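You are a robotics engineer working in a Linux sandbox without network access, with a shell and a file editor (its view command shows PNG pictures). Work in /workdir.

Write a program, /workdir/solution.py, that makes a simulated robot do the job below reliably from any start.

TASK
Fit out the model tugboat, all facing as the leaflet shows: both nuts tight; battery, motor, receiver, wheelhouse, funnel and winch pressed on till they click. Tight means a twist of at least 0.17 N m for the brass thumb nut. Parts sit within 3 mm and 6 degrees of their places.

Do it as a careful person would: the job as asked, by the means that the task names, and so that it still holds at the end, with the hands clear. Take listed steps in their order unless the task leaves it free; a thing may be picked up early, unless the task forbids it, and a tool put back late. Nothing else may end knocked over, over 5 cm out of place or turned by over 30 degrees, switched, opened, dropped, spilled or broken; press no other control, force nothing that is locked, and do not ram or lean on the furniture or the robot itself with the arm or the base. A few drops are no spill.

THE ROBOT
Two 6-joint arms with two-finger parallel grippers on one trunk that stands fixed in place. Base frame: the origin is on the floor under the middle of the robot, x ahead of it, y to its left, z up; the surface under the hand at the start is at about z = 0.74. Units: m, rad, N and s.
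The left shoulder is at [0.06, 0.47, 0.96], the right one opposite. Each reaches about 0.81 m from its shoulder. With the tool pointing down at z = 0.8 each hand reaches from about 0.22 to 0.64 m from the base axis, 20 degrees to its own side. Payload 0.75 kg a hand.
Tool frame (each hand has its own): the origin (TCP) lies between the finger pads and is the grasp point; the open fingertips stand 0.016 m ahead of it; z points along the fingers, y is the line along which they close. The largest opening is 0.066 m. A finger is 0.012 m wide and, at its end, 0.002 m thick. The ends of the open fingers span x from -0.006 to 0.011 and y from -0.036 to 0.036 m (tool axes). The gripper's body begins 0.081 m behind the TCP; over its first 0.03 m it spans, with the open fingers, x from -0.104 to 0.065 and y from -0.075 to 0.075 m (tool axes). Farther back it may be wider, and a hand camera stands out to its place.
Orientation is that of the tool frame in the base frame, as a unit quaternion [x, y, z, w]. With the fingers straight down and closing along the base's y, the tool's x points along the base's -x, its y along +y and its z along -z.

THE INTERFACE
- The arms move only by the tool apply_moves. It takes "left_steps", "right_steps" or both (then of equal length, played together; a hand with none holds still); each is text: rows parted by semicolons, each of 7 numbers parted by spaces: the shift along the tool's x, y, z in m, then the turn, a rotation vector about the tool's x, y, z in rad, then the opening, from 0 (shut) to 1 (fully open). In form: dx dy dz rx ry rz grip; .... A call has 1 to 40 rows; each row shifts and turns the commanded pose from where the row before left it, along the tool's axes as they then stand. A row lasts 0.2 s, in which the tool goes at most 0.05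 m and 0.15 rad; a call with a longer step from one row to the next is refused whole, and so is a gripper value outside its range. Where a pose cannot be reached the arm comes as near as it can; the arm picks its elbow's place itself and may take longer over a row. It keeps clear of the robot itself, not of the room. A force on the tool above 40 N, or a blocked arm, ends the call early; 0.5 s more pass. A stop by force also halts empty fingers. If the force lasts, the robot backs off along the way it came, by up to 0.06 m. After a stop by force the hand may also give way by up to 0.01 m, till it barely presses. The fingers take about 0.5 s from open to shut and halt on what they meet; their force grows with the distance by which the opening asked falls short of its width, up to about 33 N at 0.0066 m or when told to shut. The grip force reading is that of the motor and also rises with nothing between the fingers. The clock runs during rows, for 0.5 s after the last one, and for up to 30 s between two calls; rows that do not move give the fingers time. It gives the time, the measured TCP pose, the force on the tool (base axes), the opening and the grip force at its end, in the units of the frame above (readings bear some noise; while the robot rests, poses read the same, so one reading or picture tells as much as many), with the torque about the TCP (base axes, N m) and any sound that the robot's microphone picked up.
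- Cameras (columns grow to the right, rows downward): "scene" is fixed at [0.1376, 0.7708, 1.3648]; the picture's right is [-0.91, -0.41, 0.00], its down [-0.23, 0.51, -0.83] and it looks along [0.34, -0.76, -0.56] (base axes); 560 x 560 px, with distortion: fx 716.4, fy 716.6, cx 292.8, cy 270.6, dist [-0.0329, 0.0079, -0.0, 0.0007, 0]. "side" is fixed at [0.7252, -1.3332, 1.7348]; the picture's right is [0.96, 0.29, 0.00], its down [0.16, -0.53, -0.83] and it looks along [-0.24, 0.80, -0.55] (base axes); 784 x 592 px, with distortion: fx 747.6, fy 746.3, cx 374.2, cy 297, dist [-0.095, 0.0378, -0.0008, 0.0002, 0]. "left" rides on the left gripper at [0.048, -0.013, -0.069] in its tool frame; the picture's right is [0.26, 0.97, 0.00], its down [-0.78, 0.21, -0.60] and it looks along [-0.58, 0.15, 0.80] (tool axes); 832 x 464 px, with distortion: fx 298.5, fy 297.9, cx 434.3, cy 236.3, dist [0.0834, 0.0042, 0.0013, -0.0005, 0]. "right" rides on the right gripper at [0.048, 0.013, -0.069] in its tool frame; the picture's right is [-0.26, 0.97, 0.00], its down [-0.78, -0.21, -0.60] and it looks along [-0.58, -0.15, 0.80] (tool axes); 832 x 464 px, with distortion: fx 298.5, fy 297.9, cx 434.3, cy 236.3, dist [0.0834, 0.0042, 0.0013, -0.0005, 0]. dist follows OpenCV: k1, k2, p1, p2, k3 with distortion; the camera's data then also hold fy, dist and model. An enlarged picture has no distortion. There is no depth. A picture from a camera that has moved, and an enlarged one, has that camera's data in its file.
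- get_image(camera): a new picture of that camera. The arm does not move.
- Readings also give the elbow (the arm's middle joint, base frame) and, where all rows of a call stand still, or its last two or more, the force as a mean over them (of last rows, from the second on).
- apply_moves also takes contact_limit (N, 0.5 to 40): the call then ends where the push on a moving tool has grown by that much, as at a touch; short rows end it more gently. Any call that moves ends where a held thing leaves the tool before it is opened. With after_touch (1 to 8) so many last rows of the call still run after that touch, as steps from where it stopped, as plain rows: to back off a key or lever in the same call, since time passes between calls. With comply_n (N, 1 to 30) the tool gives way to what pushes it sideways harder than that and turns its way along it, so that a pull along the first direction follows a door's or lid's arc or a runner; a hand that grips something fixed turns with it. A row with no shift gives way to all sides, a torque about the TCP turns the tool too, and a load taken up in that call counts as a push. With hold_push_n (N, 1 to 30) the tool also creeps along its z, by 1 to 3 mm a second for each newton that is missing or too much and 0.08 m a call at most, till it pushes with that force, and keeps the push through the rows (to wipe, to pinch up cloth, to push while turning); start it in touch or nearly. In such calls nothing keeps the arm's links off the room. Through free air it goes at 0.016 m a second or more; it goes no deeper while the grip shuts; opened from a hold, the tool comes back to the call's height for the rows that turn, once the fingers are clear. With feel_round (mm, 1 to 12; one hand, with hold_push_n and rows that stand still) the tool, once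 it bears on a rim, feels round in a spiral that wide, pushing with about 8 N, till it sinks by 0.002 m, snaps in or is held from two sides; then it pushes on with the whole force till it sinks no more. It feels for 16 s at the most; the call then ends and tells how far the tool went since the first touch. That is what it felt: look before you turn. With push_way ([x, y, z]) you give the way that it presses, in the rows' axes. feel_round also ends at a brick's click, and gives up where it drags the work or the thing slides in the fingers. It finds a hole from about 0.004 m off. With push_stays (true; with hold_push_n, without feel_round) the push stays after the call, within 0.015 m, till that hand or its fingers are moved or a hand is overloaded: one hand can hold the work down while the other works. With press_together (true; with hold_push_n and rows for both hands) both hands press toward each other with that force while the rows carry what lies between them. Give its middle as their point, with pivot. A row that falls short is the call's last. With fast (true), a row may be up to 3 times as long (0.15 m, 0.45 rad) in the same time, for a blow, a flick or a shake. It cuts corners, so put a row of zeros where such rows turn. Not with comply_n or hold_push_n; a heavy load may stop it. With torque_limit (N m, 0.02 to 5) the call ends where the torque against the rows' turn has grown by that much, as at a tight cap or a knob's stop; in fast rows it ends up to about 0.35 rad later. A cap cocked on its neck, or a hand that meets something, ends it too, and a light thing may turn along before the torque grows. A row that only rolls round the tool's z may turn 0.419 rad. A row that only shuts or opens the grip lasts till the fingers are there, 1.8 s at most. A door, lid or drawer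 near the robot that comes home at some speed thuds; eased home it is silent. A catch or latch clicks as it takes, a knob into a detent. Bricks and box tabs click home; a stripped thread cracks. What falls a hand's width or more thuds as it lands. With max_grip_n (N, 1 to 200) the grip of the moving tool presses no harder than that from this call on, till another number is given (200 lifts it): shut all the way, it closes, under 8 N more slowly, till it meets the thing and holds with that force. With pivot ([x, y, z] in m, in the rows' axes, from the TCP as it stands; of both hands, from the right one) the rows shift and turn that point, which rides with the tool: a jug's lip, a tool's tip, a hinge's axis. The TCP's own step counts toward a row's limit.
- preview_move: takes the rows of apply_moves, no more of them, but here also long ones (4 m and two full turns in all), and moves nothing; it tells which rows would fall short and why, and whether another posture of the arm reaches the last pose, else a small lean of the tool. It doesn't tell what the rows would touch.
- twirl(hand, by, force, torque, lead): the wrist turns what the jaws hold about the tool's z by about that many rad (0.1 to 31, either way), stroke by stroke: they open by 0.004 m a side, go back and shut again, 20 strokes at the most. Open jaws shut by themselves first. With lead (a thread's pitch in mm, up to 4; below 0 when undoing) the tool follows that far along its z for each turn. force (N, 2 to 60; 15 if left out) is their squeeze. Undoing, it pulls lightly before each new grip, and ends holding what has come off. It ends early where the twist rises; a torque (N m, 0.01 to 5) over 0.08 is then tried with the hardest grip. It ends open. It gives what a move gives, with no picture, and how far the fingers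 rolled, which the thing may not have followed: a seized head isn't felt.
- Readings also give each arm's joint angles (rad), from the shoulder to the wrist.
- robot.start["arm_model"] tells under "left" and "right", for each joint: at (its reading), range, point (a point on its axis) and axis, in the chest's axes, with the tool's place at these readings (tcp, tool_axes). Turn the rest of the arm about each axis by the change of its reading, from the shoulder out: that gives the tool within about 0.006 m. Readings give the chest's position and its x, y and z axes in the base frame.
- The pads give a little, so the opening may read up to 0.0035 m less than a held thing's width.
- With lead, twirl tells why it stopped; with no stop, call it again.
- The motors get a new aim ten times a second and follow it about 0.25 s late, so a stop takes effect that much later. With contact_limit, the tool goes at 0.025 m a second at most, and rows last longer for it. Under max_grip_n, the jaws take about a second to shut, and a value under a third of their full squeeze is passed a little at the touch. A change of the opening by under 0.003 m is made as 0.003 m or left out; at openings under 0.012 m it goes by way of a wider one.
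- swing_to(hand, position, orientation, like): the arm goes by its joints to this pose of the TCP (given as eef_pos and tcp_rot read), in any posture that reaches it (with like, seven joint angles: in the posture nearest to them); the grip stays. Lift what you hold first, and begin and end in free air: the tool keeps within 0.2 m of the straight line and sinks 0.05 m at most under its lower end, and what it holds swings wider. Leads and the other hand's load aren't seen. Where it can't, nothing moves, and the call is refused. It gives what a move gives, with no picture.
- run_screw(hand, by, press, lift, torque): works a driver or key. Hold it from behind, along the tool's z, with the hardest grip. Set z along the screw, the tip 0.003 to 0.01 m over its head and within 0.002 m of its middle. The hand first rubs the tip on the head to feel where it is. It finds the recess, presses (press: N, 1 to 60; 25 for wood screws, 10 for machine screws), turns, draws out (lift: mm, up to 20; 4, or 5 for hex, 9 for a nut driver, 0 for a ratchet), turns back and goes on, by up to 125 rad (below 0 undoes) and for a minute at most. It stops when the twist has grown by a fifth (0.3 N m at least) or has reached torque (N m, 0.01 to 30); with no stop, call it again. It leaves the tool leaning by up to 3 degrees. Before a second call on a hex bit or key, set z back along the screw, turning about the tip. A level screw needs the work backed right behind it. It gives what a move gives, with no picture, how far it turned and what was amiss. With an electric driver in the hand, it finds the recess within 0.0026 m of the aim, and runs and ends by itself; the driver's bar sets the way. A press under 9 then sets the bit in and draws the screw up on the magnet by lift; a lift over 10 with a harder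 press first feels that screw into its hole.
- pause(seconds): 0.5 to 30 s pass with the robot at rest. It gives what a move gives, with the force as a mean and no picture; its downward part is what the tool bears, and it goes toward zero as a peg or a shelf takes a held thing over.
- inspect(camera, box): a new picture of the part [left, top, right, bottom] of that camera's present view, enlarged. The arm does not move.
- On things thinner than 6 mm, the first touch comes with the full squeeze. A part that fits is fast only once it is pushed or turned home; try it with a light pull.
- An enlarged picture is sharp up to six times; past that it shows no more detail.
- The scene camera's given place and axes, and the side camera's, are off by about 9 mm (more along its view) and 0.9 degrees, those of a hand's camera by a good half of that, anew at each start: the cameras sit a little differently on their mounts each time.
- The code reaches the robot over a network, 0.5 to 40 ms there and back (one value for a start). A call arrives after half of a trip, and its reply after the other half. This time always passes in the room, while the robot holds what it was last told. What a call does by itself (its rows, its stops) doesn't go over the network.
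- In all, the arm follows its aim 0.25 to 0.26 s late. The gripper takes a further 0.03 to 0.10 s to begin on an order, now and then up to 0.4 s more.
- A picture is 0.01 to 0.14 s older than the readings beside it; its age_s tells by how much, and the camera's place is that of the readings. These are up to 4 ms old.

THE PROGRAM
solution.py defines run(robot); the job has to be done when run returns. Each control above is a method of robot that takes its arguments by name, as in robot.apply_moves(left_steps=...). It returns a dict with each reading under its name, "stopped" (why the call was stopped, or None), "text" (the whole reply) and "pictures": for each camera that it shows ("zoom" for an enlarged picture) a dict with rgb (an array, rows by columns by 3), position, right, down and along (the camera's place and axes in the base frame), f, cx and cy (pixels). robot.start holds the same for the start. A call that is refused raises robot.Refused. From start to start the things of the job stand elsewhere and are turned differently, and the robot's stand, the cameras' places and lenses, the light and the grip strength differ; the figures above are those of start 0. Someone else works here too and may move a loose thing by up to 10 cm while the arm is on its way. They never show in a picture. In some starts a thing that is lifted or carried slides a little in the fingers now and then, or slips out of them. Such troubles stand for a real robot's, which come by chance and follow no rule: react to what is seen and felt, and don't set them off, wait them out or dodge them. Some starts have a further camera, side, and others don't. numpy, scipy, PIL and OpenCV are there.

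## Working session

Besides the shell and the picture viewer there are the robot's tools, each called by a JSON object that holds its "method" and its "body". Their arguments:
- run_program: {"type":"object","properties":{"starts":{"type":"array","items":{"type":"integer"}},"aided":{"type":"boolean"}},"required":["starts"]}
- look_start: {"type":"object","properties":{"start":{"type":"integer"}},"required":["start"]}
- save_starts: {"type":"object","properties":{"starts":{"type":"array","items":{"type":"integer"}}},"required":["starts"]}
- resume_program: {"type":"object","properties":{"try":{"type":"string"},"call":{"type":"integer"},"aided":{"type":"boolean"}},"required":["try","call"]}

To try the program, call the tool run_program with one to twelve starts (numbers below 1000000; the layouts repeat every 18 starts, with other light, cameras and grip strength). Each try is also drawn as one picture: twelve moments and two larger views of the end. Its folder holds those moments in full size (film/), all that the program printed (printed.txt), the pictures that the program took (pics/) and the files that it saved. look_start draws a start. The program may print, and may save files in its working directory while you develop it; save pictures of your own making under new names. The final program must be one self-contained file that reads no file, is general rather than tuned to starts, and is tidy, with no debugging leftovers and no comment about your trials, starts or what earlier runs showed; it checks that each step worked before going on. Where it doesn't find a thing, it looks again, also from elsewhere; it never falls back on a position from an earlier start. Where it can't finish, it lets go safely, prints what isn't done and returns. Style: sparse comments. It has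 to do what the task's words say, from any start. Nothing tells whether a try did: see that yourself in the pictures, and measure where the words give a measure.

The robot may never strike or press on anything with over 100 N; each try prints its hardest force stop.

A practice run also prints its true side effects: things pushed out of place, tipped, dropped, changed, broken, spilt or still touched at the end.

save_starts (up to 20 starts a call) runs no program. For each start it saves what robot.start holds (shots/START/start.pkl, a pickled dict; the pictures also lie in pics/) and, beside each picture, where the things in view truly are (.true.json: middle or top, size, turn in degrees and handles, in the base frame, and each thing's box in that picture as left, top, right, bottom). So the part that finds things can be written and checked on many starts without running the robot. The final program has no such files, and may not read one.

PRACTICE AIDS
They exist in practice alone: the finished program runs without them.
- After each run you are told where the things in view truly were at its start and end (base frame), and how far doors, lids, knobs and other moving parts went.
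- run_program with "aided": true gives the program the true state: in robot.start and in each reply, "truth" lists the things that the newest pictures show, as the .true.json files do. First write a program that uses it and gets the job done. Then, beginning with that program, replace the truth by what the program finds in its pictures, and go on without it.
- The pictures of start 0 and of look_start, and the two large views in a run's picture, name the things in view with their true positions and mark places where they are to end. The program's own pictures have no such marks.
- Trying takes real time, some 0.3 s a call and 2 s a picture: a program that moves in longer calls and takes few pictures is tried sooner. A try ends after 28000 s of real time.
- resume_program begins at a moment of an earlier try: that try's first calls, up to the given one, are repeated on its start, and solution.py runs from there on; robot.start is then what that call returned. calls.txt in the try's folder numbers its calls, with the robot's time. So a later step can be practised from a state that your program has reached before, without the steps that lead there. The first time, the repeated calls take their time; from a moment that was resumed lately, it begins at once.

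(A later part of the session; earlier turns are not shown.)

View /workdir/v/a.png

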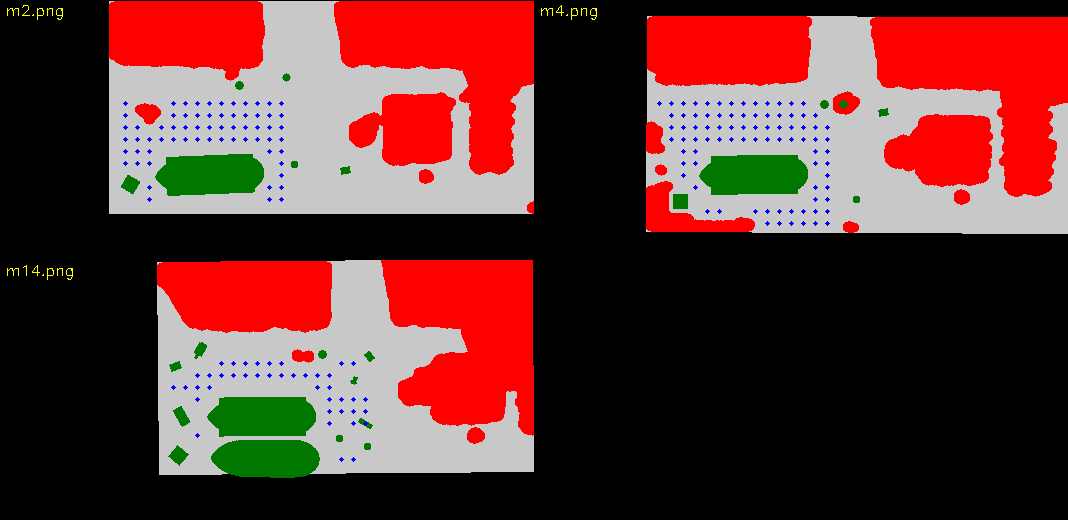

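```bash
cd /workdir; wc -l src/*.py dev/*.py; cat src/a_math.py src/b_model.py src/c_gripper.py
```

```text
    83 src/a_math.py
   324 src/b_model.py
    48 src/c_gripper.py
    95 src/d_chain.py
    88 src/e_calib.py
    71 src/f_boat.py
    56 src/g_parts.py
   149 src/h_arm.py
   102 src/i_find.py
   189 src/ia_recognise.py
   144 src/j_plan.py
   156 src/k_scene.py
   181 src/l_hands.py
   102 src/m_job.py
    42 dev/cap.py
    10 dev/d1.py
    14 dev/d2.py
    13 dev/d3.py
    22 dev/d4.py
     7 dev/d5.py
    15 dev/d6.py
    54 dev/deckfit.py
    62 dev/exp.py
    38 dev/fingerfit.py
    69 dev/harness.py
    18 dev/hf2.py
    52 dev/hullfit.py
    40 dev/kfit.py
    45 dev/kin.py
    62 dev/lib.py
    58 dev/partfit.py
    25 dev/plot.py
    30 dev/sfm.py
     8 dev/t1.py
    48 dev/t2.py
    11 dev/t3.py
    29 dev/t4.py
    21 dev/t5.py
    25 dev/t6.py
    15 dev/t7.py
    21 dev/t8.py
  2642 total
import copy
import functools
import itertools

import cv2
import numpy as np
from scipy.spatial import ConvexHull
from scipy.spatial.transform import Rotation

MM = 1e-3
DEG = np.pi / 180
UP = np.array([0.0, 0.0, 1.0])


# ---------------------------------------------------------------- poses

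def rot(v):
    return cv2.Rodrigues(np.asarray(v, float))[0]


def rotvec(R):
    return Rotation.from_matrix(R).as_rotvec()


def pose(R=None, p=(0, 0, 0)):
    T = np.eye(4)
    if R is not None:
        T[:3, :3] = R
    T[:3, 3] = p
    return T


def shift(x, y, z):
    return pose(None, (x, y, z))


def flat(p, yaw=0.0):
    return pose(rot(UP * yaw), p)


def inv(T):
    return pose(T[:3, :3].T, -T[:3, :3].T @ T[:3, 3])


def apply(T, P):
    return np.asarray(P) @ T[:3, :3].T + T[:3, 3]


def nudge(T, d):
    return T @ pose(rot(d[3:]), d[:3])


def gap(A, B):
    """The shift and turn, in A's axes, that lead from A to B."""
    D = inv(A) @ B
    return np.r_[D[:3, 3], rotvec(D[:3, :3])]


def skew(v):
    return np.array([[0, -v[2], v[1]], [v[2], 0, -v[0]], [-v[1], v[0], 0]])


def adjoint(T):
    """Carries a small motion given in T's axes over to the axes that T is given in."""
    R = T[:3, :3]
    return np.block([[R, skew(T[:3, 3]) @ R], [np.zeros((3, 3)), R]])


def yaw_of(T):
    return np.arctan2(T[1, 0] - T[0, 1], T[0, 0] + T[1, 1])


def wrap(a):
    return (a + np.pi) % (2 * np.pi) - np.pi


def norm(v):
    return np.linalg.norm(v, axis=-1)


def spread(*sigmas):
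    """Covariance of a pose from three deviations in mm and three in degrees."""
    return np.diag(np.square(np.array(sigmas) * [MM, MM, MM, DEG, DEG, DEG]))


# ---------------------------------------------------------------- shapes

TABLE_GREY, DARK, BLACK, FLOOR = (135, 135, 140), (30, 30, 28), (48, 48, 52), (218, 216, 205)
FRAME, BRASS, STEEL, LEAD = (160, 160, 155), (195, 140, 25), (170, 165, 158), (122, 122, 126)
GREEN, CREAM, WHITE, WOOD = (88, 128, 98), (245, 232, 195), (232, 225, 208), (150, 100, 52)
RED, YELLOW, BLUE, ORANGE = (185, 42, 38), (222, 178, 28), (52, 84, 185), (200, 105, 45)
ROPE, HULL_RED, LINING, DOOR = (205, 165, 105), (160, 58, 52), (235, 215, 175), (80, 45, 28)


def box(x0, x1, y0, y1, z0, z1, bevel=0.0):
    corners = np.array(list(itertools.product((x0, x1), (y0, y1), (z0, z1))), float)
    if not bevel:
        return corners
    inward = np.sign(corners.mean(0) - corners) * bevel
    return np.vstack([corners + inward * (1 - axis) for axis in np.eye(3)])


def circle(centre, r, axis=2, n=24):
    a = np.arange(n) * 2 * np.pi / n
    return np.roll(np.c_[r * np.cos(a), r * np.sin(a), 0 * a], axis + 1, 1) + centre


def lathe(centre, profile, axis=2, n=24):
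    return np.vstack([circle(np.eye(3)[axis] * h + centre, r, axis, n) for r, h in profile])


def block(x0, x1, width, z0, z1, bevel):
    return np.vstack([box(x0, x1, -width, width, z0, z1 - bevel),
                      box(x0 + bevel, x1 - bevel, bevel - width, width - bevel, z1, z1)[::2]])


def roller(z, r, a, b, bevel, axis, n=24):
    return lathe((0, 0, z), [(r - bevel, a), (r, a + bevel), (r, b - bevel), (r - bevel, b)], axis, n)


def drum(r, z0, z1):
    return lathe((0, 0, 0), [(r, z0), (r, z1)], n=32)


def level(outline, z):
    return np.c_[outline, np.full(len(outline), z)]


def paint(colour, *solids):
    return [(s, colour) for s in solids]


class Model:
    """Coloured convex solids and closed lines on them, given in mm. Blanks have no edges of their own."""

    skin = 0.0

    def __init__(self, solids=(), lines=(), blanks=()):
        self.solids = [points * MM for points, _ in (*solids, *blanks)]
        self.facets, tones, ends, faces = [], [], [], []
        count = 0
        for k, (points, colour) in enumerate((*solids, *blanks)):
            hull = ConvexHull(points * MM)
            eq = hull.equations
            self.facets.append(eq[np.unique(np.round(eq, 6), axis=0, return_index=True)[1]])
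            tones.append(np.log(np.outer(0.72 + 0.28 * self.facets[-1][:, 2], colour) + 24))
            if k >= len(solids):
                continue
            for f, side in itertools.product(range(len(eq)), range(3)):
                g = hull.neighbors[f, side]
                if f < g and eq[f, :3] @ eq[g, :3] < 0.9995:
                    ends.append(np.delete(hull.simplices[f], side) + count)
                    faces.append((eq[f, :3], eq[g, :3]))
            count += len(points)
        for line in lines:
            n = len(line)
            for i in range(n if n > 2 else 1):
                ends.append((count + i, count + (i + 1) % n))
                faces.append(np.zeros((2, 3)))
            count += n
        self.points = np.vstack([*(s for s, _ in solids), *lines, np.zeros((0, 3))]) * MM
        self.ends = np.array(ends, int).reshape(-1, 2)
        self.faces = np.array(faces).reshape(-1, 2, 3)
        self.smooth = (self.faces[:, 0] * self.faces[:, 1]).sum(1) > 0.8
        self.planes = np.vstack(self.facets).astype(np.float32)
        self.first = np.cumsum([0, *map(len, self.facets[:-1])])
        self.tones = np.vstack(tones)
        self.low = np.array([s.min(0) for s in self.solids])
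        self.high = np.array([s.max(0) for s in self.solids])

    def entry(self, eye, P, skin=0.0):
        """How far along the way from eye to each of P (1 at P) the model is met, and on which face."""
        best, face = np.full(len(P), np.inf), np.zeros(len(P), int)
        way = P - eye
        with np.errstate(divide='ignore', invalid='ignore'):
            enter, leave = 0, np.inf
            for axis, step in enumerate((1 / way.T).astype(np.float32)):
                a = (self.low[:, axis, None] - skin - eye[axis]).astype(np.float32) * step
                b = (self.high[:, axis, None] + skin - eye[axis]).astype(np.float32) * step
                enter, leave = np.maximum(enter, np.minimum(a, b)), np.minimum(leave, np.maximum(a, b))
            near = enter <= leave
            for k in np.flatnonzero(near.any(1)):
                rays = np.flatnonzero(near[k])
                planes = self.facets[k]
                slope = way[rays] @ planes[:, :3].T
                t = (skin - planes[:, :3] @ eye - planes[:, 3]) / slope
                front = np.where(slope < 0, t, 0)
                enter = front.max(1)
                hit = (enter < np.where(slope >= 0, t, np.inf).min(1)) & (enter < best[rays])
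                best[rays[hit]], face[rays[hit]] = enter[hit], self.first[k] + front[hit].argmax(1)
        return best, face

    def relief(self):
        """Level distances from the model and all that it overhangs, for each mm of height."""
        corner = np.r_[self.low.min(0)[:2] - 25 * MM, 0]
        size = ((self.high.max(0) - corner) / MM).astype(int) + [26, 26, 2]
        P = corner + level(np.indices(size[:2]).reshape(2, -1).T, 0) * MM
        height = (200 * (1 - self.entry(UP * 200, P)[0])).reshape(size[:2])
        layers = [cv2.distanceTransform(np.uint8(height < z * MM), cv2.DIST_L2, 5) for z in range(size[2])]
        return corner, (np.minimum(np.dstack(layers), 25) - 0.5) * MM

    def room(self, P):
        corner, grid = self.relief
        cell = np.clip(np.round((P - corner) / MM).astype(int), 0, np.array(grid.shape) - 1)
        return grid[cell[..., 0], cell[..., 1], cell[..., 2]]


# ---------------------------------------------------------------- pictures

class View:
    def __init__(self, picture):
        self.rgb = np.ascontiguousarray(picture['rgb'])
        self.size = np.array(self.rgb.shape[1::-1])
        self.focal = np.array([picture['f'], picture.get('fy', picture['f'])])
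        self.centre = np.array([picture['cx'], picture['cy']]) - 0.5
        self.dist = np.array(picture.get('dist', np.zeros(5)), float)
        axes = np.array([picture['right'], picture['down'], picture['along']]).T
        self.given = pose(Rotation.from_matrix(axes).as_matrix(), picture['position'])

    def project(self, X):
        z = np.maximum(X[..., 2], 1e-3)
        x, y = np.clip(X[..., 0] / z, -3, 3), np.clip(X[..., 1] / z, -3, 3)
        k1, k2, p1, p2, k3 = self.dist
        r = x * x + y * y
        g = 1 + r * (k1 + r * (k2 + r * k3))
        uv = np.stack([x * g + 2 * p1 * x * y + p2 * (r + 2 * x * x),
                       y * g + 2 * p2 * x * y + p1 * (r + 2 * y * y)], -1)
        return uv * self.focal + self.centre

    def rays(self, uv):
        uv = (np.asarray(uv, float).reshape(-1, 1, 2) - self.centre) / self.focal
        xy = cv2.undistortPoints(uv, np.eye(3), self.dist)[:, 0]
        return np.c_[xy, np.ones(len(xy))]

    def inside(self, uv, border=3):
        return ((uv > border) & (uv < self.size - 1 - border)).all(-1)

    @functools.lru_cache(6)
    def blurred(self, sigma):
        return cv2.GaussianBlur(np.log(self.rgb.astype(np.float32) + 24), (0, 0), sigma)

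    @functools.lru_cache(4)
    def field(self, sigma):
        """Edges as vectors of doubled angle, of length near 1 where they are distinct."""
        if sigma:
            return cv2.GaussianBlur(self.field(0), (0, 0), sigma) * max(1, sigma / 1.6)
        gx = cv2.Sobel(self.blurred(1.2), cv2.CV_32F, 1, 0, scale=1 / 8)
        gy = cv2.Sobel(self.blurred(1.2), cv2.CV_32F, 0, 1, scale=1 / 8)
        xx, yy, xy = (gx * gx).sum(2), (gy * gy).sum(2), (gx * gy).sum(2)
        return np.dstack([xx - yy, 2 * xy]) / (xx + yy + 0.035 ** 2)[..., None]


def sample(image, uv):
    """Values of an image at points of any array shape."""
    flat_uv = uv.reshape(-1, 2).astype(np.float32)
    padded = np.resize(flat_uv, (len(flat_uv) // 512 + 1, 512, 2))
    out = cv2.remap(image, padded, None, cv2.INTER_LINEAR, borderMode=cv2.BORDER_REPLICATE)
    return out.reshape(-1, *image.shape[2:])[:len(flat_uv)].reshape(*uv.shape[:-1], *image.shape[2:])


def cast(things, X):
    """What the camera's rays through X meet first: depth as a share of X, tone, normal, index."""
    depth, index = np.full(len(X), np.inf), np.full(len(X), -1)
    tone, normal = np.tile(np.log(np.add(TABLE_GREY, 24)), (len(X), 1)), np.zeros((len(X), 3))
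    for k, (model, T) in enumerate(things):
        back = inv(T)
        t, face = model.entry(back[:3, 3], apply(back, X), model.skin if k else 0)
        hit = t < depth
        depth[hit], index[hit], tone[hit] = t[hit], k, model.tones[face[hit]]
        normal[hit] = model.planes[face[hit], :3] @ T[:3, :3].T
    return depth, tone, normal, index


class Outline:
    """Points along the edges of a model that a view shows, with the change of tone due across each.
    T is the model's pose in the camera's axes; others are further (model, pose) pairs in sight."""

    def __init__(self, model, view, T, others=(), pitch=6.0, border=3):
        self.view = view
        a, b = model.points[model.ends[:, 0]], model.points[model.ends[:, 1]]
        facing = np.einsum('efk,ek->ef', model.faces, inv(T)[:3, 3] - a) >= 0
        shown = np.where(model.smooth, facing[:, 0] != facing[:, 1], facing.any(1))
        length = norm(view.project(apply(T, a)) - view.project(apply(T, b)))
        total = np.cumsum(np.minimum(length, 3000) * shown / pitch)
        marks = np.arange(0.5, total[-1])
        self.edge = np.searchsorted(total, marks)
        self.t = (total[self.edge] - marks) / np.diff(total, prepend=0)[self.edge]
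        self.P = b[self.edge] + (a - b)[self.edge] * self.t[:, None]
        self.along = ((b - a) / norm(b - a)[:, None])[self.edge]
        self.step = np.zeros_like(self.P)
        X = apply(T, self.P)
        self.keep(view.inside(view.project(X), border) & (X[:, 2] > 0.02))
        X = apply(T, self.P)
        across = np.cross(self.along @ T[:3, :3].T, X)
        across *= (0.8 * X[:, 2] / view.focal[0] / (norm(across) + 1e-12))[:, None]
        depth, tone, normal, index = (v.reshape(2, len(X), *v.shape[1:]) for v in
                                      cast([(model, T), *others], np.vstack([X - across, X + across])))
        self.step = (tone[1] - tone[0]) * np.where((index < 0).any(0), 0.6, 1)[:, None]
        near = 1 - 3 / view.focal[0] - 0.3 * MM / X[:, 2]
        free = (depth.max(0) > near) & ((depth > near) | (index == 0)).all(0)
        seam = (norm(self.step) < 1e-3) & (norm(normal[0] - normal[1]) < 0.3) & (index[0] == index[1])
        self.keep(free & ~seam & (index == 0).any(0))

    def keep(self, which):
        self.edge, self.t, self.P = self.edge[which], self.t[which], self.P[which]
        self.along, self.step = self.along[which], self.step[which]

    def place(self, T):
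        uv = self.view.project(apply(T, self.P))
        d = self.view.project(apply(T, self.P + self.along * 1e-4)) - uv
        d /= norm(d)[:, None] + 1e-12
        return uv, d[:, ::-1] * [1, -1]

    def slopes(self, T, uv, normal):
        """Pixels that each point moves across its edge for a shift along the model's axes."""
        steps = self.view.project(apply(T, self.P[:, None] + np.eye(3) * 1e-5)) - uv[:, None]
        return np.einsum('nak,nk->na', steps, normal) / 1e-5

    def measure(self, uv, normal, reach):
        """Offsets and strengths of the edges found across each point."""
        step = max(1.0, reach / 12)
        s = np.arange(-np.ceil(reach / step) - 2, np.ceil(reach / step) + 3) * step
        tangent = normal[:, ::-1] * [1, -1]
        grid = (uv[:, None, None] + s[:, None, None] * normal[:, None, None]
                + np.array([-2.0, 0, 2.0])[:, None] * tangent[:, None, None])
        profile = sample(self.view.blurred(0.8 if step < 1.5 else 1.6), grid).mean(2)
        change = profile[:, 2:] - profile[:, :-2]
        g = norm(change) * self.view.inside(grid[:, 1:-1, 1], 1)
        due = norm(self.step)[:, None]
        agree = np.einsum('nsc,nc->ns', change, self.step) / (norm(change) * due + 1e-9)
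        trust = 1 - np.minimum(due / 0.35, 0.95) * np.clip(0.6 - agree, 0, 1)
        left, mid, right = g[:, :-2], g[:, 1:-1], g[:, 2:]
        peak = (mid > left) & (mid >= right)
        offset = s[2:-2] + step * np.where(peak, (left - right) / (2 * (left + right - 2 * mid) - 1e-9), 0)
        return offset, peak * trust[:, 1:-1] * mid ** 2 / (mid ** 2 + 0.09 ** 2)


def associate(offset, strength, moved, sigma):
    """Residual and weight of each point, from the likeliest of its edges."""
    r = offset - moved[:, None]
    likely = strength / (1 + (r / sigma) ** 2) ** 2
    best = likely.argmax(1)[:, None]
    return np.take_along_axis(r, best, 1)[:, 0], np.take_along_axis(likely, best, 1)[:, 0]


class Fit:
    def __init__(self, T, info, support, count):
        self.T, self.info, self.support, self.count = T, info, support, count


def fit(model, views, T, cov, others=(), reaches=(12, 6, 3), prior=None):
    """Settles a model on the edges in views taken from one place."""
    prior = T if prior is None else prior
    stiffness = np.linalg.inv(cov)
    info, support, count = np.zeros((6, 6)), 0.0, 0
    for reach in reaches:
        J, offset, strength = [], [], []
        for view in views:
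            line = Outline(model, view, T, others)
            if len(line.P) < 4:
                continue
            uv, normal = line.place(T)
            g = line.slopes(T, uv, normal)
            J.append(np.c_[g, np.cross(line.P, g)])
            o, s = line.measure(uv, normal, reach)
            offset.append(o)
            strength.append(s)
        if not J:
            return Fit(T, np.zeros((6, 6)), 0.0, 0)
        J, offset, strength = np.vstack(J), np.vstack(offset), np.vstack(strength)
        d, away = np.zeros(6), gap(prior, T)
        for sigma in np.geomspace(reach * 0.7, max(reach * 0.25, 0.9), 8):
            r, w = associate(offset, strength, J @ d, sigma)
            scale = 1 / (8 * max(sigma, 1.0) ** 2)
            info = scale * (J.T * w) @ J
            d += np.linalg.solve(info + stiffness, scale * (J.T * w) @ r - stiffness @ (away + d))
        T = nudge(T, d)
        support, count = associate(offset, strength, J @ d, 2.0)[1].mean(), len(J)
    return Fit(T, info, support, count)


def slide(model, view, T, radius, others=(), turns=(0,), scales=(1,), sigma=2.5, keep=3):
    """The best places for a model's outline as the camera swivels and rolls: (score, pose) pairs."""
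    line = Outline(model, view, T, others, pitch=7.0, border=-radius / 2)
    if len(line.P) < 6:
        return []
    line.keep(np.unique(np.linspace(0, len(line.P) - 1, 260).astype(int)))
    middle = apply(T, line.P).mean(0)
    sight = middle / norm(middle)
    step = max(1, int(sigma))
    ticks = np.arange(-(int(radius) // step), int(radius) // step + 1) * step
    pad = int(2 * radius) + 40
    field = cv2.copyMakeBorder(view.field(sigma), pad, pad, pad, pad, cv2.BORDER_CONSTANT)
    found = []
    for turn, scale in itertools.product(turns, scales):
        S = pose(rot(sight * turn), middle * (scale - 1)) @ T
        uv, n = line.place(S)
        doubled = np.c_[n[:, 0] ** 2 - n[:, 1] ** 2, 2 * n[:, 0] * n[:, 1]].astype(np.float32)
        corner = np.clip(np.round(uv).astype(int) + pad + ticks[0], 0, view.size + 2 * pad - 2 * ticks[-1] - 1)
        span = 2 * ticks[-1] + 1
        score = sum(field[v:v + span:step, u:u + span:step] @ w for (u, v), w in zip(corner, doubled)) / len(uv)
        peaks = np.argwhere(score >= cv2.dilate(score, np.ones((5, 5))))
        for i, j in peaks[np.argsort(-score[tuple(peaks.T)])[:keep]]:
            aim = view.rays(view.project(middle) + [ticks[j], ticks[i]])[0]
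            found.append((score[i, j], pose(rot(np.cross(sight, aim / norm(aim)))) @ S))
    return sorted(found, key=lambda f: -f[0])[:keep]


# ---------------------------------------------------------------- the gripper (tool axes, mm)

TIP = np.array([2.5, 0.0, 16.0]) * MM


def finger_section(z):
    d = 16 - z
    return np.array([(x, y, z) for x in (-2.53 - 0.3562 * d, 7.53 + 0.1942 * d)
                     for y in (0.098 * d, min(1.8 + 0.454 * d, 26))])


def finger_solids(width):
    one = [np.vstack([finger_section(16), finger_section(-34)]),
           np.vstack([finger_section(-34), finger_section(-46)]),
           np.vstack([finger_section(-46), box(-28, 24, 6, 26, -76, -56)]),
           lathe((17.5, 0, -54), [(11, 6), (11, 26)], axis=1, n=12)]
    return [(s + [0, width / MM / 2, 0]) * [1, side, 1] for side in (1, -1) for s in one]


@functools.lru_cache(32)
def fingers(width):
    """The fingers as the hand's camera sees them."""
    solids = finger_solids(width)
    lines = [wedge[[i, j]] for wedge in solids[::4] for i, j in ((0, 4), (2, 6), (3, 7), (0, 2), (2, 3))]
    model = Model(lines=lines, blanks=paint(DARK, *solids))
    model.skin = 0.5 * MM
    return model


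def surface(solid, spacing):
    points = []
    for a, b, c in solid[ConvexHull(solid).simplices]:
        n = int(max(norm(a - b), norm(a - c), norm(b - c)) / spacing) + 1
        points += [a + ((b - a) * i + (c - a) * j) / n for i in range(n + 1) for j in range(n + 1 - i)]
    points = np.vstack([solid, points])
    return points[np.unique(np.round(points / spacing), axis=0, return_index=True)[1]]


FINGER_POINTS = np.vstack([surface(s, 5 if k == 0 else 10) for k, s in enumerate(finger_solids(0)[:4])]) * MM
BODY_POINTS = np.vstack([surface(s, 18) for s in (box(-22, 22, -75, 75, -104, -81), box(40, 70, -28, 28, -104, -58),
                                                  box(-115, 60, -35, 35, -140, -100), drum(35, -235, -140))]) * MM


def hand_points(width):
    one = FINGER_POINTS + [0, width / 2, 0]
    return np.vstack([one, one * [1, -1, 1], BODY_POINTS])
```

```bash
cd /workdir; cat src/d_chain.py src/e_calib.py src/f_boat.py src/g_parts.py
```

```text
# ---------------------------------------------------------------- arm geometry

def turns_about(axis, angle):
    i, j = (axis + 1) % 3, (axis + 2) % 3
    R = np.zeros((*np.shape(angle), 3, 3))
    R[..., axis, axis] = 1
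    R[..., i, i] = R[..., j, j] = np.cos(angle)
    R[..., j, i] = np.sin(angle)
    R[..., i, j] = -np.sin(angle)
    return R


class Chain:
    """Waist, shoulder, elbow, forearm roll, wrist bend and wrist roll; all at 0, the arm lies along x."""

    AXES = (2, 1, 1, 0, 1, 0)
    MARGINS = np.array([0.1, 0.015, 0.1, 0.15, 0.12, 0.15])
    TOOL = np.array([[0.0, 0, 1], [0, 1, 0], [-1, 0, 0]])

    def __init__(self, model, chest):
        moving = np.ptp(model['range'], axis=1) > 0.1
        point, axis, at, limits = (np.array(model[k])[moving] for k in ('point', 'axis', 'at', 'range'))
        self.shoulder = point[1] + chest
        self.links = np.array([0, norm(point[2] - point[1]), norm(point[4] - point[2]), 0,
                               norm(model['tcp'] - point[4]), 0])
        self.reach = self.links[1] + self.links[2] - 0.011
        q = self.angles(pose(np.array(model['tool_axes']).T, np.add(model['tcp'], chest)))
        sense = np.sign((self.frames(q)[1] * axis).sum(1))
        limits = np.sort(q[:, None] + sense[:, None] * (limits - at[:, None]))
        limits[5] -= 2 * np.pi * np.round(limits[5].mean() / (2 * np.pi))
        self.limits = limits

    def frames(self, q):
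        """The tool's pose, and each joint's axis and place."""
        R, p, axes, places = np.eye(3), self.shoulder, [], []
        for k, axis in enumerate(self.AXES):
            R = R @ turns_about(axis, q[..., k])
            axes.append(R[..., axis])
            places.append(p + 0 * axes[-1])
            p = p + R[..., 0] * self.links[k]
        T = np.tile(np.eye(4), (*q.shape[:-1], 1, 1))
        T[..., :3, :3], T[..., :3, 3] = R @ self.TOOL, p
        return T, np.stack(axes, -2), np.stack(places, -2)

    def tool(self, q):
        return self.frames(q)[0]

    def slopes(self, q):
        """The tool's motion in its own axes for a turn of each joint."""
        T, axes, places = self.frames(q)
        return np.c_[np.cross(axes, T[:3, 3] - places) @ T[:3, :3], axes @ T[:3, :3]].T

    def angles(self, T):
        """Joint angles with the elbow up and the wrist bent down; a straight arm where T is too far."""
        a, b = self.links[1:3]
        w = T[..., :3, 3] - T[..., :3, 2] * self.links[4] - self.shoulder
        d = np.clip(norm(w), 0.05, a + b - 1e-9)
        waist = np.arctan2(w[..., 1], w[..., 0])
        shoulder = np.arctan2(-w[..., 2], norm(w[..., :2])) - np.arccos((a * a + d * d - b * b) / (2 * a * d))
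        elbow = np.arccos((d * d - a * a - b * b) / (2 * a * b))
        M = turns_about(1, -shoulder - elbow) @ turns_about(2, -waist) @ T[..., :3, :3] @ self.TOOL.T
        return np.stack([waist, shoulder, elbow, np.arctan2(M[..., 1, 0], -M[..., 2, 0]),
                         np.arccos(np.clip(M[..., 0, 0], -1, 1)), np.arctan2(M[..., 0, 1], M[..., 0, 2])], -1)

    def slack(self, T):
        """How far the wrist stays inside its reach."""
        return self.reach - norm(T[..., :3, 3] - T[..., :3, 2] * self.links[4] - self.shoulder)

    def allows(self, T):
        q = self.angles(T)
        inside = (q > self.limits[:, 0] + self.MARGINS) & (q < self.limits[:, 1] - self.MARGINS)
        return (self.slack(T) >= 0) & inside.all(-1)

    def within(self, T):
        """Poses drawn in, on the level, as far as the reach demands."""
        w = T[..., :3, 3] - T[..., :3, 2] * self.links[4] - self.shoulder
        room = np.sqrt(np.maximum((self.reach + 0.005) ** 2 - w[..., 2] ** 2, 0.01))
        T = T.copy()
        T[..., :2, 3] -= w[..., :2] * np.maximum(1 - room / norm(w[..., :2]), 0)[..., None]
        return T

    def between(self, A, B, s):
        """Poses on a straight way from A to B on which the wrist rolls within its range."""
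        T = A + s[:, None, None] * (B - A)
        T[:, :3, 2] /= norm(T[:, :3, 2])[:, None]
        q = self.angles(self.within(T))
        q[:, 5] = (1 - s) * self.angles(A)[5] + s * self.angles(B)[5]
        return self.tool(q)

    def loads(self, q):
        """Rough torques of the hand's weight on the three wrist joints."""
        T, axes, places = self.frames(q)
        return axes[3:] @ np.cross(apply(T, (-0.005, 0, -0.11)) - places[4], -8 * UP)


class Calibration:
    """Joint offsets, wrist play and camera mount of one arm: where its hand truly is."""

    PRIOR = np.r_[0.02, 0.01, 0.01, [0.045] * 3, [0.002] * 3, [5 * MM] * 3, [0.6 * DEG] * 3]

    def __init__(self, chain, mount):
        self.chain, self.nominal = chain, mount
        self.x = np.zeros(15)
        self.cov = np.diag(self.PRIOR ** 2)

    @property
    def mount(self):
        return nudge(self.nominal, self.x[9:])

    def lean(self, q):
        return np.tanh(self.chain.loads(q) / 0.03)

    def error(self, q):
        return self.x[:6] + np.r_[0, 0, 0, self.x[6:9] * self.lean(q)]

    def tool(self, q):
        return self.chain.tool(q + self.error(q))

    def reading_for(self, T):
        q = self.chain.angles(T)
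        return q - self.error(q - self.x[:6])

    def slopes(self, q):
        """The camera's motion in its own axes for a change of each parameter."""
        J = adjoint(inv(self.mount)) @ self.chain.slopes(q + self.error(q))
        return np.c_[J, J[:, 3:] * self.lean(q), np.eye(6)]


SHAKE = spread(0.3, 0.3, 0.3, 0.08, 0.08, 0.08)
PLANAR = [0, 1, 5]


class Sighting:
    """A fitted pose, in the camera's axes, of a thing on the table or (place None) of the fingers."""

    def __init__(self, calibration, q, place, found):
        self.calibration, self.q, self.place, self.T = calibration, q, place, found.T
        A = adjoint(inv(found.T))
        self.weight = np.linalg.solve(np.eye(6) + found.info @ A @ SHAKE @ A.T, found.info)


class Place:
    """Where a thing lay for as long as nothing touched it."""

    def __init__(self, T):
        self.T, self.cov = T, spread(60, 60, 2, 0.3, 0.3, 20)


def adjust(calibrations, sightings):
    """Fits the arms' calibrations and the things' places to all sightings together."""
    places = list(dict.fromkeys(s.place for s in sightings if s.place))
    at = {c: 15 * i + np.arange(15) for i, c in enumerate(calibrations)}
    at.update({p: 15 * len(calibrations) + 3 * i + np.arange(3) for i, p in enumerate(places)})
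    n = 15 * len(calibrations) + 3 * len(places)
    for step in range(5):
        A, b = np.eye(n) * 1.0, np.zeros(n)
        for c in calibrations:
            A[at[c], at[c]] = c.PRIOR ** -2
            b[at[c]] = -c.x / c.PRIOR ** 2
        for s in sightings:
            c = s.calibration
            if s.place:
                due = inv(c.tool(s.q) @ c.mount) @ s.place.T
                J = np.c_[-adjoint(inv(due)) @ c.slopes(s.q), np.eye(6)[:, PLANAR]]
                index = np.r_[at[c], at[s.place]]
            else:
                due = inv(c.mount)
                J, index = -adjoint(c.mount), at[c][9:]
            r = gap(due, s.T)
            s.misfit = r @ s.weight @ r
            W = s.weight / (1 + s.misfit / 16) if step > 1 else s.weight
            A[np.ix_(index, index)] += J.T @ W @ J
            b[index] += J.T @ W @ r
        cov = np.linalg.inv(A)
        d = cov @ b
        for c in calibrations:
            c.x, c.cov = c.x + d[at[c]], cov[np.ix_(at[c], at[c])]
        for p in places:
            p.T = p.T @ flat(np.r_[d[at[p]][:2], 0], d[at[p]][2])
            p.cov = spread(0, 0, 0.5, 0.05, 0.05, 0)
            p.cov[np.ix_(PLANAR, PLANAR)] = cov[np.ix_(at[p], at[p])]


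# ---------------------------------------------------------------- the boat (mm, x toward the stern)

TABLE = 0.74
HALF_OUTLINE = np.array([(-168, 0), (-165.5, 6.3), (-158.3, 16.5), (-146.7, 27.7), (-132.9, 37.4), (-115.5, 45.9),
                         (-98.2, 51.4), (-75.3, 55.1), (-52.3, 56), (86.6, 56), (103, 54.6), (122.2, 48.9),
                         (137.1, 40.1), (148, 29.9), (156.6, 15.4), (159.2, 0)])
OUTLINE = np.vstack([HALF_OUTLINE, HALF_OUTLINE[-2:0:-1] * [1, -1]])
FLOOR_Z, RIM_Z, STUD_X, STUD_TOP, PLATE_Z, ROOF_Z = 38, 82, 125, 96, 3, 21


def inset(outline, d):
    t = np.roll(outline, -1, 0) - outline
    n = t[:, ::-1] * [1, -1] / norm(t)[:, None]
    m = n + np.roll(n, 1, 0)
    return outline + d * m / norm(m)[:, None]


def walls(*rings):
    return [np.vstack([level(ring[[k - 1, k]], z) for ring, z in rings]) for k in range(len(OUTLINE))]


def cradle(x, y, length, width, top, arm):
    out = []
    for s in (-1, 1):
        out.append(box(x + s * length, x + s * (length + 2.9), y - width - 2.9, y + width + 2.9, FLOOR_Z, top))
        out += [box(x + s * (length - arm), x + s * length, y + r * width, y + r * (width + 2.9), FLOOR_Z, top)
                for r in (-1, 1)]
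    return out


def key(x, length, width, foot, top, bevel=0.9):
    return np.vstack([box(x - length, x + length, -width, width, foot, top - bevel),
                      box(x - length + bevel, x + length - bevel, bevel - width, width - bevel, top, top)[::2]])


def peg(x, y, r, foot, top, bevel=0.9, n=24):
    return lathe((x, y, 0), [(r, foot), (r, top - bevel), (r - bevel, top)], n=n)


def hull_model():
    inner = inset(OUTLINE, 3.3)
    floor, bilge = inner * [0.95, 0.92], OUTLINE * [0.95, 0.92]
    under = inset(floor, -1)
    solids = paint(FRAME, *cradle(-37, 0, 28.5, 15.5, 41.8, 14.3), *cradle(95.1, 20, 12, 6.5, 45.7, 6))
    for s in (-1, 1):
        solids += paint(FRAME, *cradle(-28, s * 34, 22.5, 7.5, 42.8, 11.3))
        solids += paint(FLOOR, lathe((s * STUD_X, 0, 0), [(7, FLOOR_Z), (7, RIM_Z)]))
        solids += paint(STEEL, peg(s * STUD_X, 0, 3, RIM_Z, STUD_TOP, 1))
        solids += paint(BRASS, peg(-19, s * 6, 1.9, FLOOR_Z, 45.5, n=12))
    solids += paint(BLACK, key(-91, 2.85, 8.85, FLOOR_Z, 43.7), key(37, 8.85, 4.85, FLOOR_Z, 43.7))
    solids += paint(BRASS, np.vstack([circle((72.8, 0, 50.1), 2.7, 0, 12), circle((115.4, 0, 38.2), 2.7, 0, 12)]))
    solids += paint(WOOD, box(-133, 128, -58, 58, 0, 9.2))
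    blanks = paint(FLOOR, np.vstack([level(under, FLOOR_Z), level(floor, FLOOR_Z - 1)]))
    blanks += paint(HULL_RED, np.vstack([level(bilge, FLOOR_Z - 0.5), level(OUTLINE * [0.85, 0.6], 16)]))
    blanks += paint(BLACK, *walls((OUTLINE, RIM_Z), (inner, RIM_Z), (bilge, FLOOR_Z), (under, FLOOR_Z)))
    blanks += paint(LINING, *walls((inner, RIM_Z - 0.05), (floor, FLOOR_Z), (under, FLOOR_Z)))
    return Model(solids, [level(OUTLINE, RIM_Z), level(inner, RIM_Z), level(floor, FLOOR_Z)], blanks)


def deck_model():
    outer, inner = inset(OUTLINE, -0.4), inset(OUTLINE, 2.6)
    solids = paint(CREAM, box(-75, 69, -22, 22, PLATE_Z - 1, ROOF_Z), key(-51, 9.4, 6.3, ROOF_Z, 29, 0.2),
                   peg(3, 0, 4.3, ROOF_Z, 29, 0.2), key(49.3, 2.6, 7.6, ROOF_Z, 29, 0.2))
    for s in (-1, 1):
        solids += paint(DARK, *[lathe((x, 0, 14.4), [(2.7, s * 21), (2.7, s * 22.4)], 1, 12) for x in range(-58, 53, 22)])
        solids += paint(BLACK, lathe((s * STUD_X, 0, 0), [(3.25, PLATE_Z - 0.2), (3.25, PLATE_Z + 0.02)]))
    blanks = paint(GREEN, np.vstack([level(outer, 0), level(outer, PLATE_Z)]))
    blanks += paint(BLACK, *walls((outer, PLATE_Z), (inner, PLATE_Z), (outer, 8.8), (inner, 8.8)))
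    return Model(solids, [level(outer, 8.8), level(inner, 8.8), level(inner, PLATE_Z), level(outer, 0)], blanks)


# ---------------------------------------------------------------- the parts (mm, z from the foot)

def wheelhouse_solids():
    solids = paint(WHITE, box(-19, 19, -19, 19, 0, 32.3), block(-21.6, 21.6, 21.6, 32.3, 35, 1.5))
    solids += paint(BRASS, roller(39.2, 4.3, -15.7, -6.1, 0.6, 0, 12)) + paint(DOOR, box(18, 19.3, -6.1, 6.1, 1.7, 26.3))
    for c in (-11.5, 0, 11.5):
        solids += paint(DARK, box(-19.3, -18, c - 4.5, c + 4.5, 19.3, 28.6),
                        *(box(c - 4.5, c + 4.5, s * 18, s * 19.3, 19.3, 28.6) for s in (-1, 1)))
    return solids


class Kind:
    """A sort of part. Seats are places in the hull's axes; depth is how far it sinks into one.
    A grip is (way of closing in degrees, width, the contact's middle, height of the fingertips).
    Turns are the angles by which it may be turned and look the same."""

    def __init__(self, name, model, seats, depth, grips, turns=(0,), clicks=False):
        self.name, self.model, self.depth, self.clicks = name, model, depth * MM, clicks
        self.seats = [shift(*np.multiply(seat, MM)) for seat in seats]
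        self.grips, self.turns = grips, np.array([flat((0, 0, 0), turn * DEG) for turn in turns])
        self.round = len(turns) > 2
        self.height = model.high[:, 2].max()
        self.radius = norm(model.points[:, :2]).max()


HULL = Kind('hull', hull_model(), [], 0, [(90, 5, (x, y, 75), 67) for x in (-40, 0, 40) for y in (-53.6, 53.6)])
ANY_WAY, TOP_Z = range(0, 360, 15), RIM_Z + ROOF_Z
BAR = Kind('ballast bar', Model(paint(LEAD, block(-22, 22, 7, 0, 16, 1))),
           [(-28, 34, FLOOR_Z), (-28, -34, FLOOR_Z)], 4.8, [(0, 44, (0, 0, 11), 7.5), (90, 14, (0, 0, 10), 5)], (0, 180))
BATTERY = Kind('battery', Model(paint(YELLOW, block(-28, 28, 15, 0, 28.2, 4))
                                + paint(BLACK, block(12.8, 23.2, 15.15, 10.4, 28.35, 4))),
               [(-37, 0, FLOOR_Z)], 3.8, [(90, 30, (0, 0, 16), 8), (0, 56, (0, 0, 16), 8)], clicks=True)
MOTOR = Kind('motor', Model(paint(BLACK, box(-17, 17, -13, 13, 0, 11.3), roller(19, 10.3, -21, -17.5, 0.6, 0))
                            + paint(STEEL, roller(19, 12, -18, 18, 3, 0)) + paint(RED, roller(19, 4.05, 18, 31, 0.7, 0, 12))),
             [(37, 0, FLOOR_Z)], 5.7, [(90, 26, (0, 0, 9), 4), (0, 52, (0, 0, 19), 9)], clicks=True)
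SERVO = Kind('servo', Model(paint(BLUE, box(-11.5, 11.5, -6, 6, 0, 21.7), peg(5.5, 0, 4.8, 21.7, 27, 0.6))
                            + paint(WHITE, box(3, 8, -10, 10, 27, 29))),
             [(95.1, 20, FLOOR_Z)], 7.7, [(0, 23, (0, 0, 16), 11), (90, 12, (-6, 0, 15), 10)])
RECEIVER = Kind('receiver', Model(paint(RED, block(-11, 11, 16, 0, 15.6, 1.5)) + paint(BLACK, box(-5.9, 5.9, -9.9, 9.9, 15, 16))),
                [(-91, 0, FLOOR_Z)], 5.7, [(90, 32, (0, 0, 9), 4), (0, 22, (0, 0, 9), 4)], (0, 180), True)
DECK = Kind('deck', deck_model(), [(0, 0, RIM_Z)], STUD_TOP - RIM_Z, [(90, 44, (0, 0, 14), 7)])
NUT = Kind('thumb nut', Model(paint(BRASS, drum(12.5, 4, 16), drum(7, 0, 4)) + paint(DARK, drum(3.3, 15, 16.02))),
           [(-STUD_X, 0, RIM_Z + PLATE_Z), (STUD_X, 0, RIM_Z + PLATE_Z)], STUD_TOP - RIM_Z - PLATE_Z,
           [(90, 25, (0, 0, 10), 5)], ANY_WAY)
WHEELHOUSE = Kind('wheelhouse', Model(wheelhouse_solids()), [(-51, 0, TOP_Z)], 8,
                  [(90, 43.2, (0, 0, 33), 20), (0, 43.2, (0, 0, 33), 20)], clicks=True)
FUNNEL = Kind('funnel', Model([(drum(13, a, b), colour) for a, b, colour in
                               ((0, 20, ORANGE), (20, 28, WHITE), (28, 34, ORANGE), (34, 42, BLACK))]),
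              [(3, 0, TOP_Z)], 8, [(90, 26, (0, 0, 26), 18)], ANY_WAY, True)
WINCH = Kind('winch', Model(paint(BLACK, box(-10, 10, -14, 14, 0, 9.3), *(lathe((0, 0, 16.8), [(9, s * 9.5), (9, s * 11.5)], 1) for s in (-1, 1)))
                            + paint(ROPE, lathe((0, 0, 16.8), [(6, -9.5), (6, 9.5)], 1))),
             [(49.3, 0, TOP_Z)], 8, [(90, 28, (0, 0, 7), 3.5), (0, 20, (0, 0, 7), 3.5)], (0, 180), True)
KINDS = (BAR, BATTERY, MOTOR, SERVO, RECEIVER, DECK, NUT, WHEELHOUSE, FUNNEL, WINCH)
SMALL = [kind for kind in KINDS if kind is not DECK]
```

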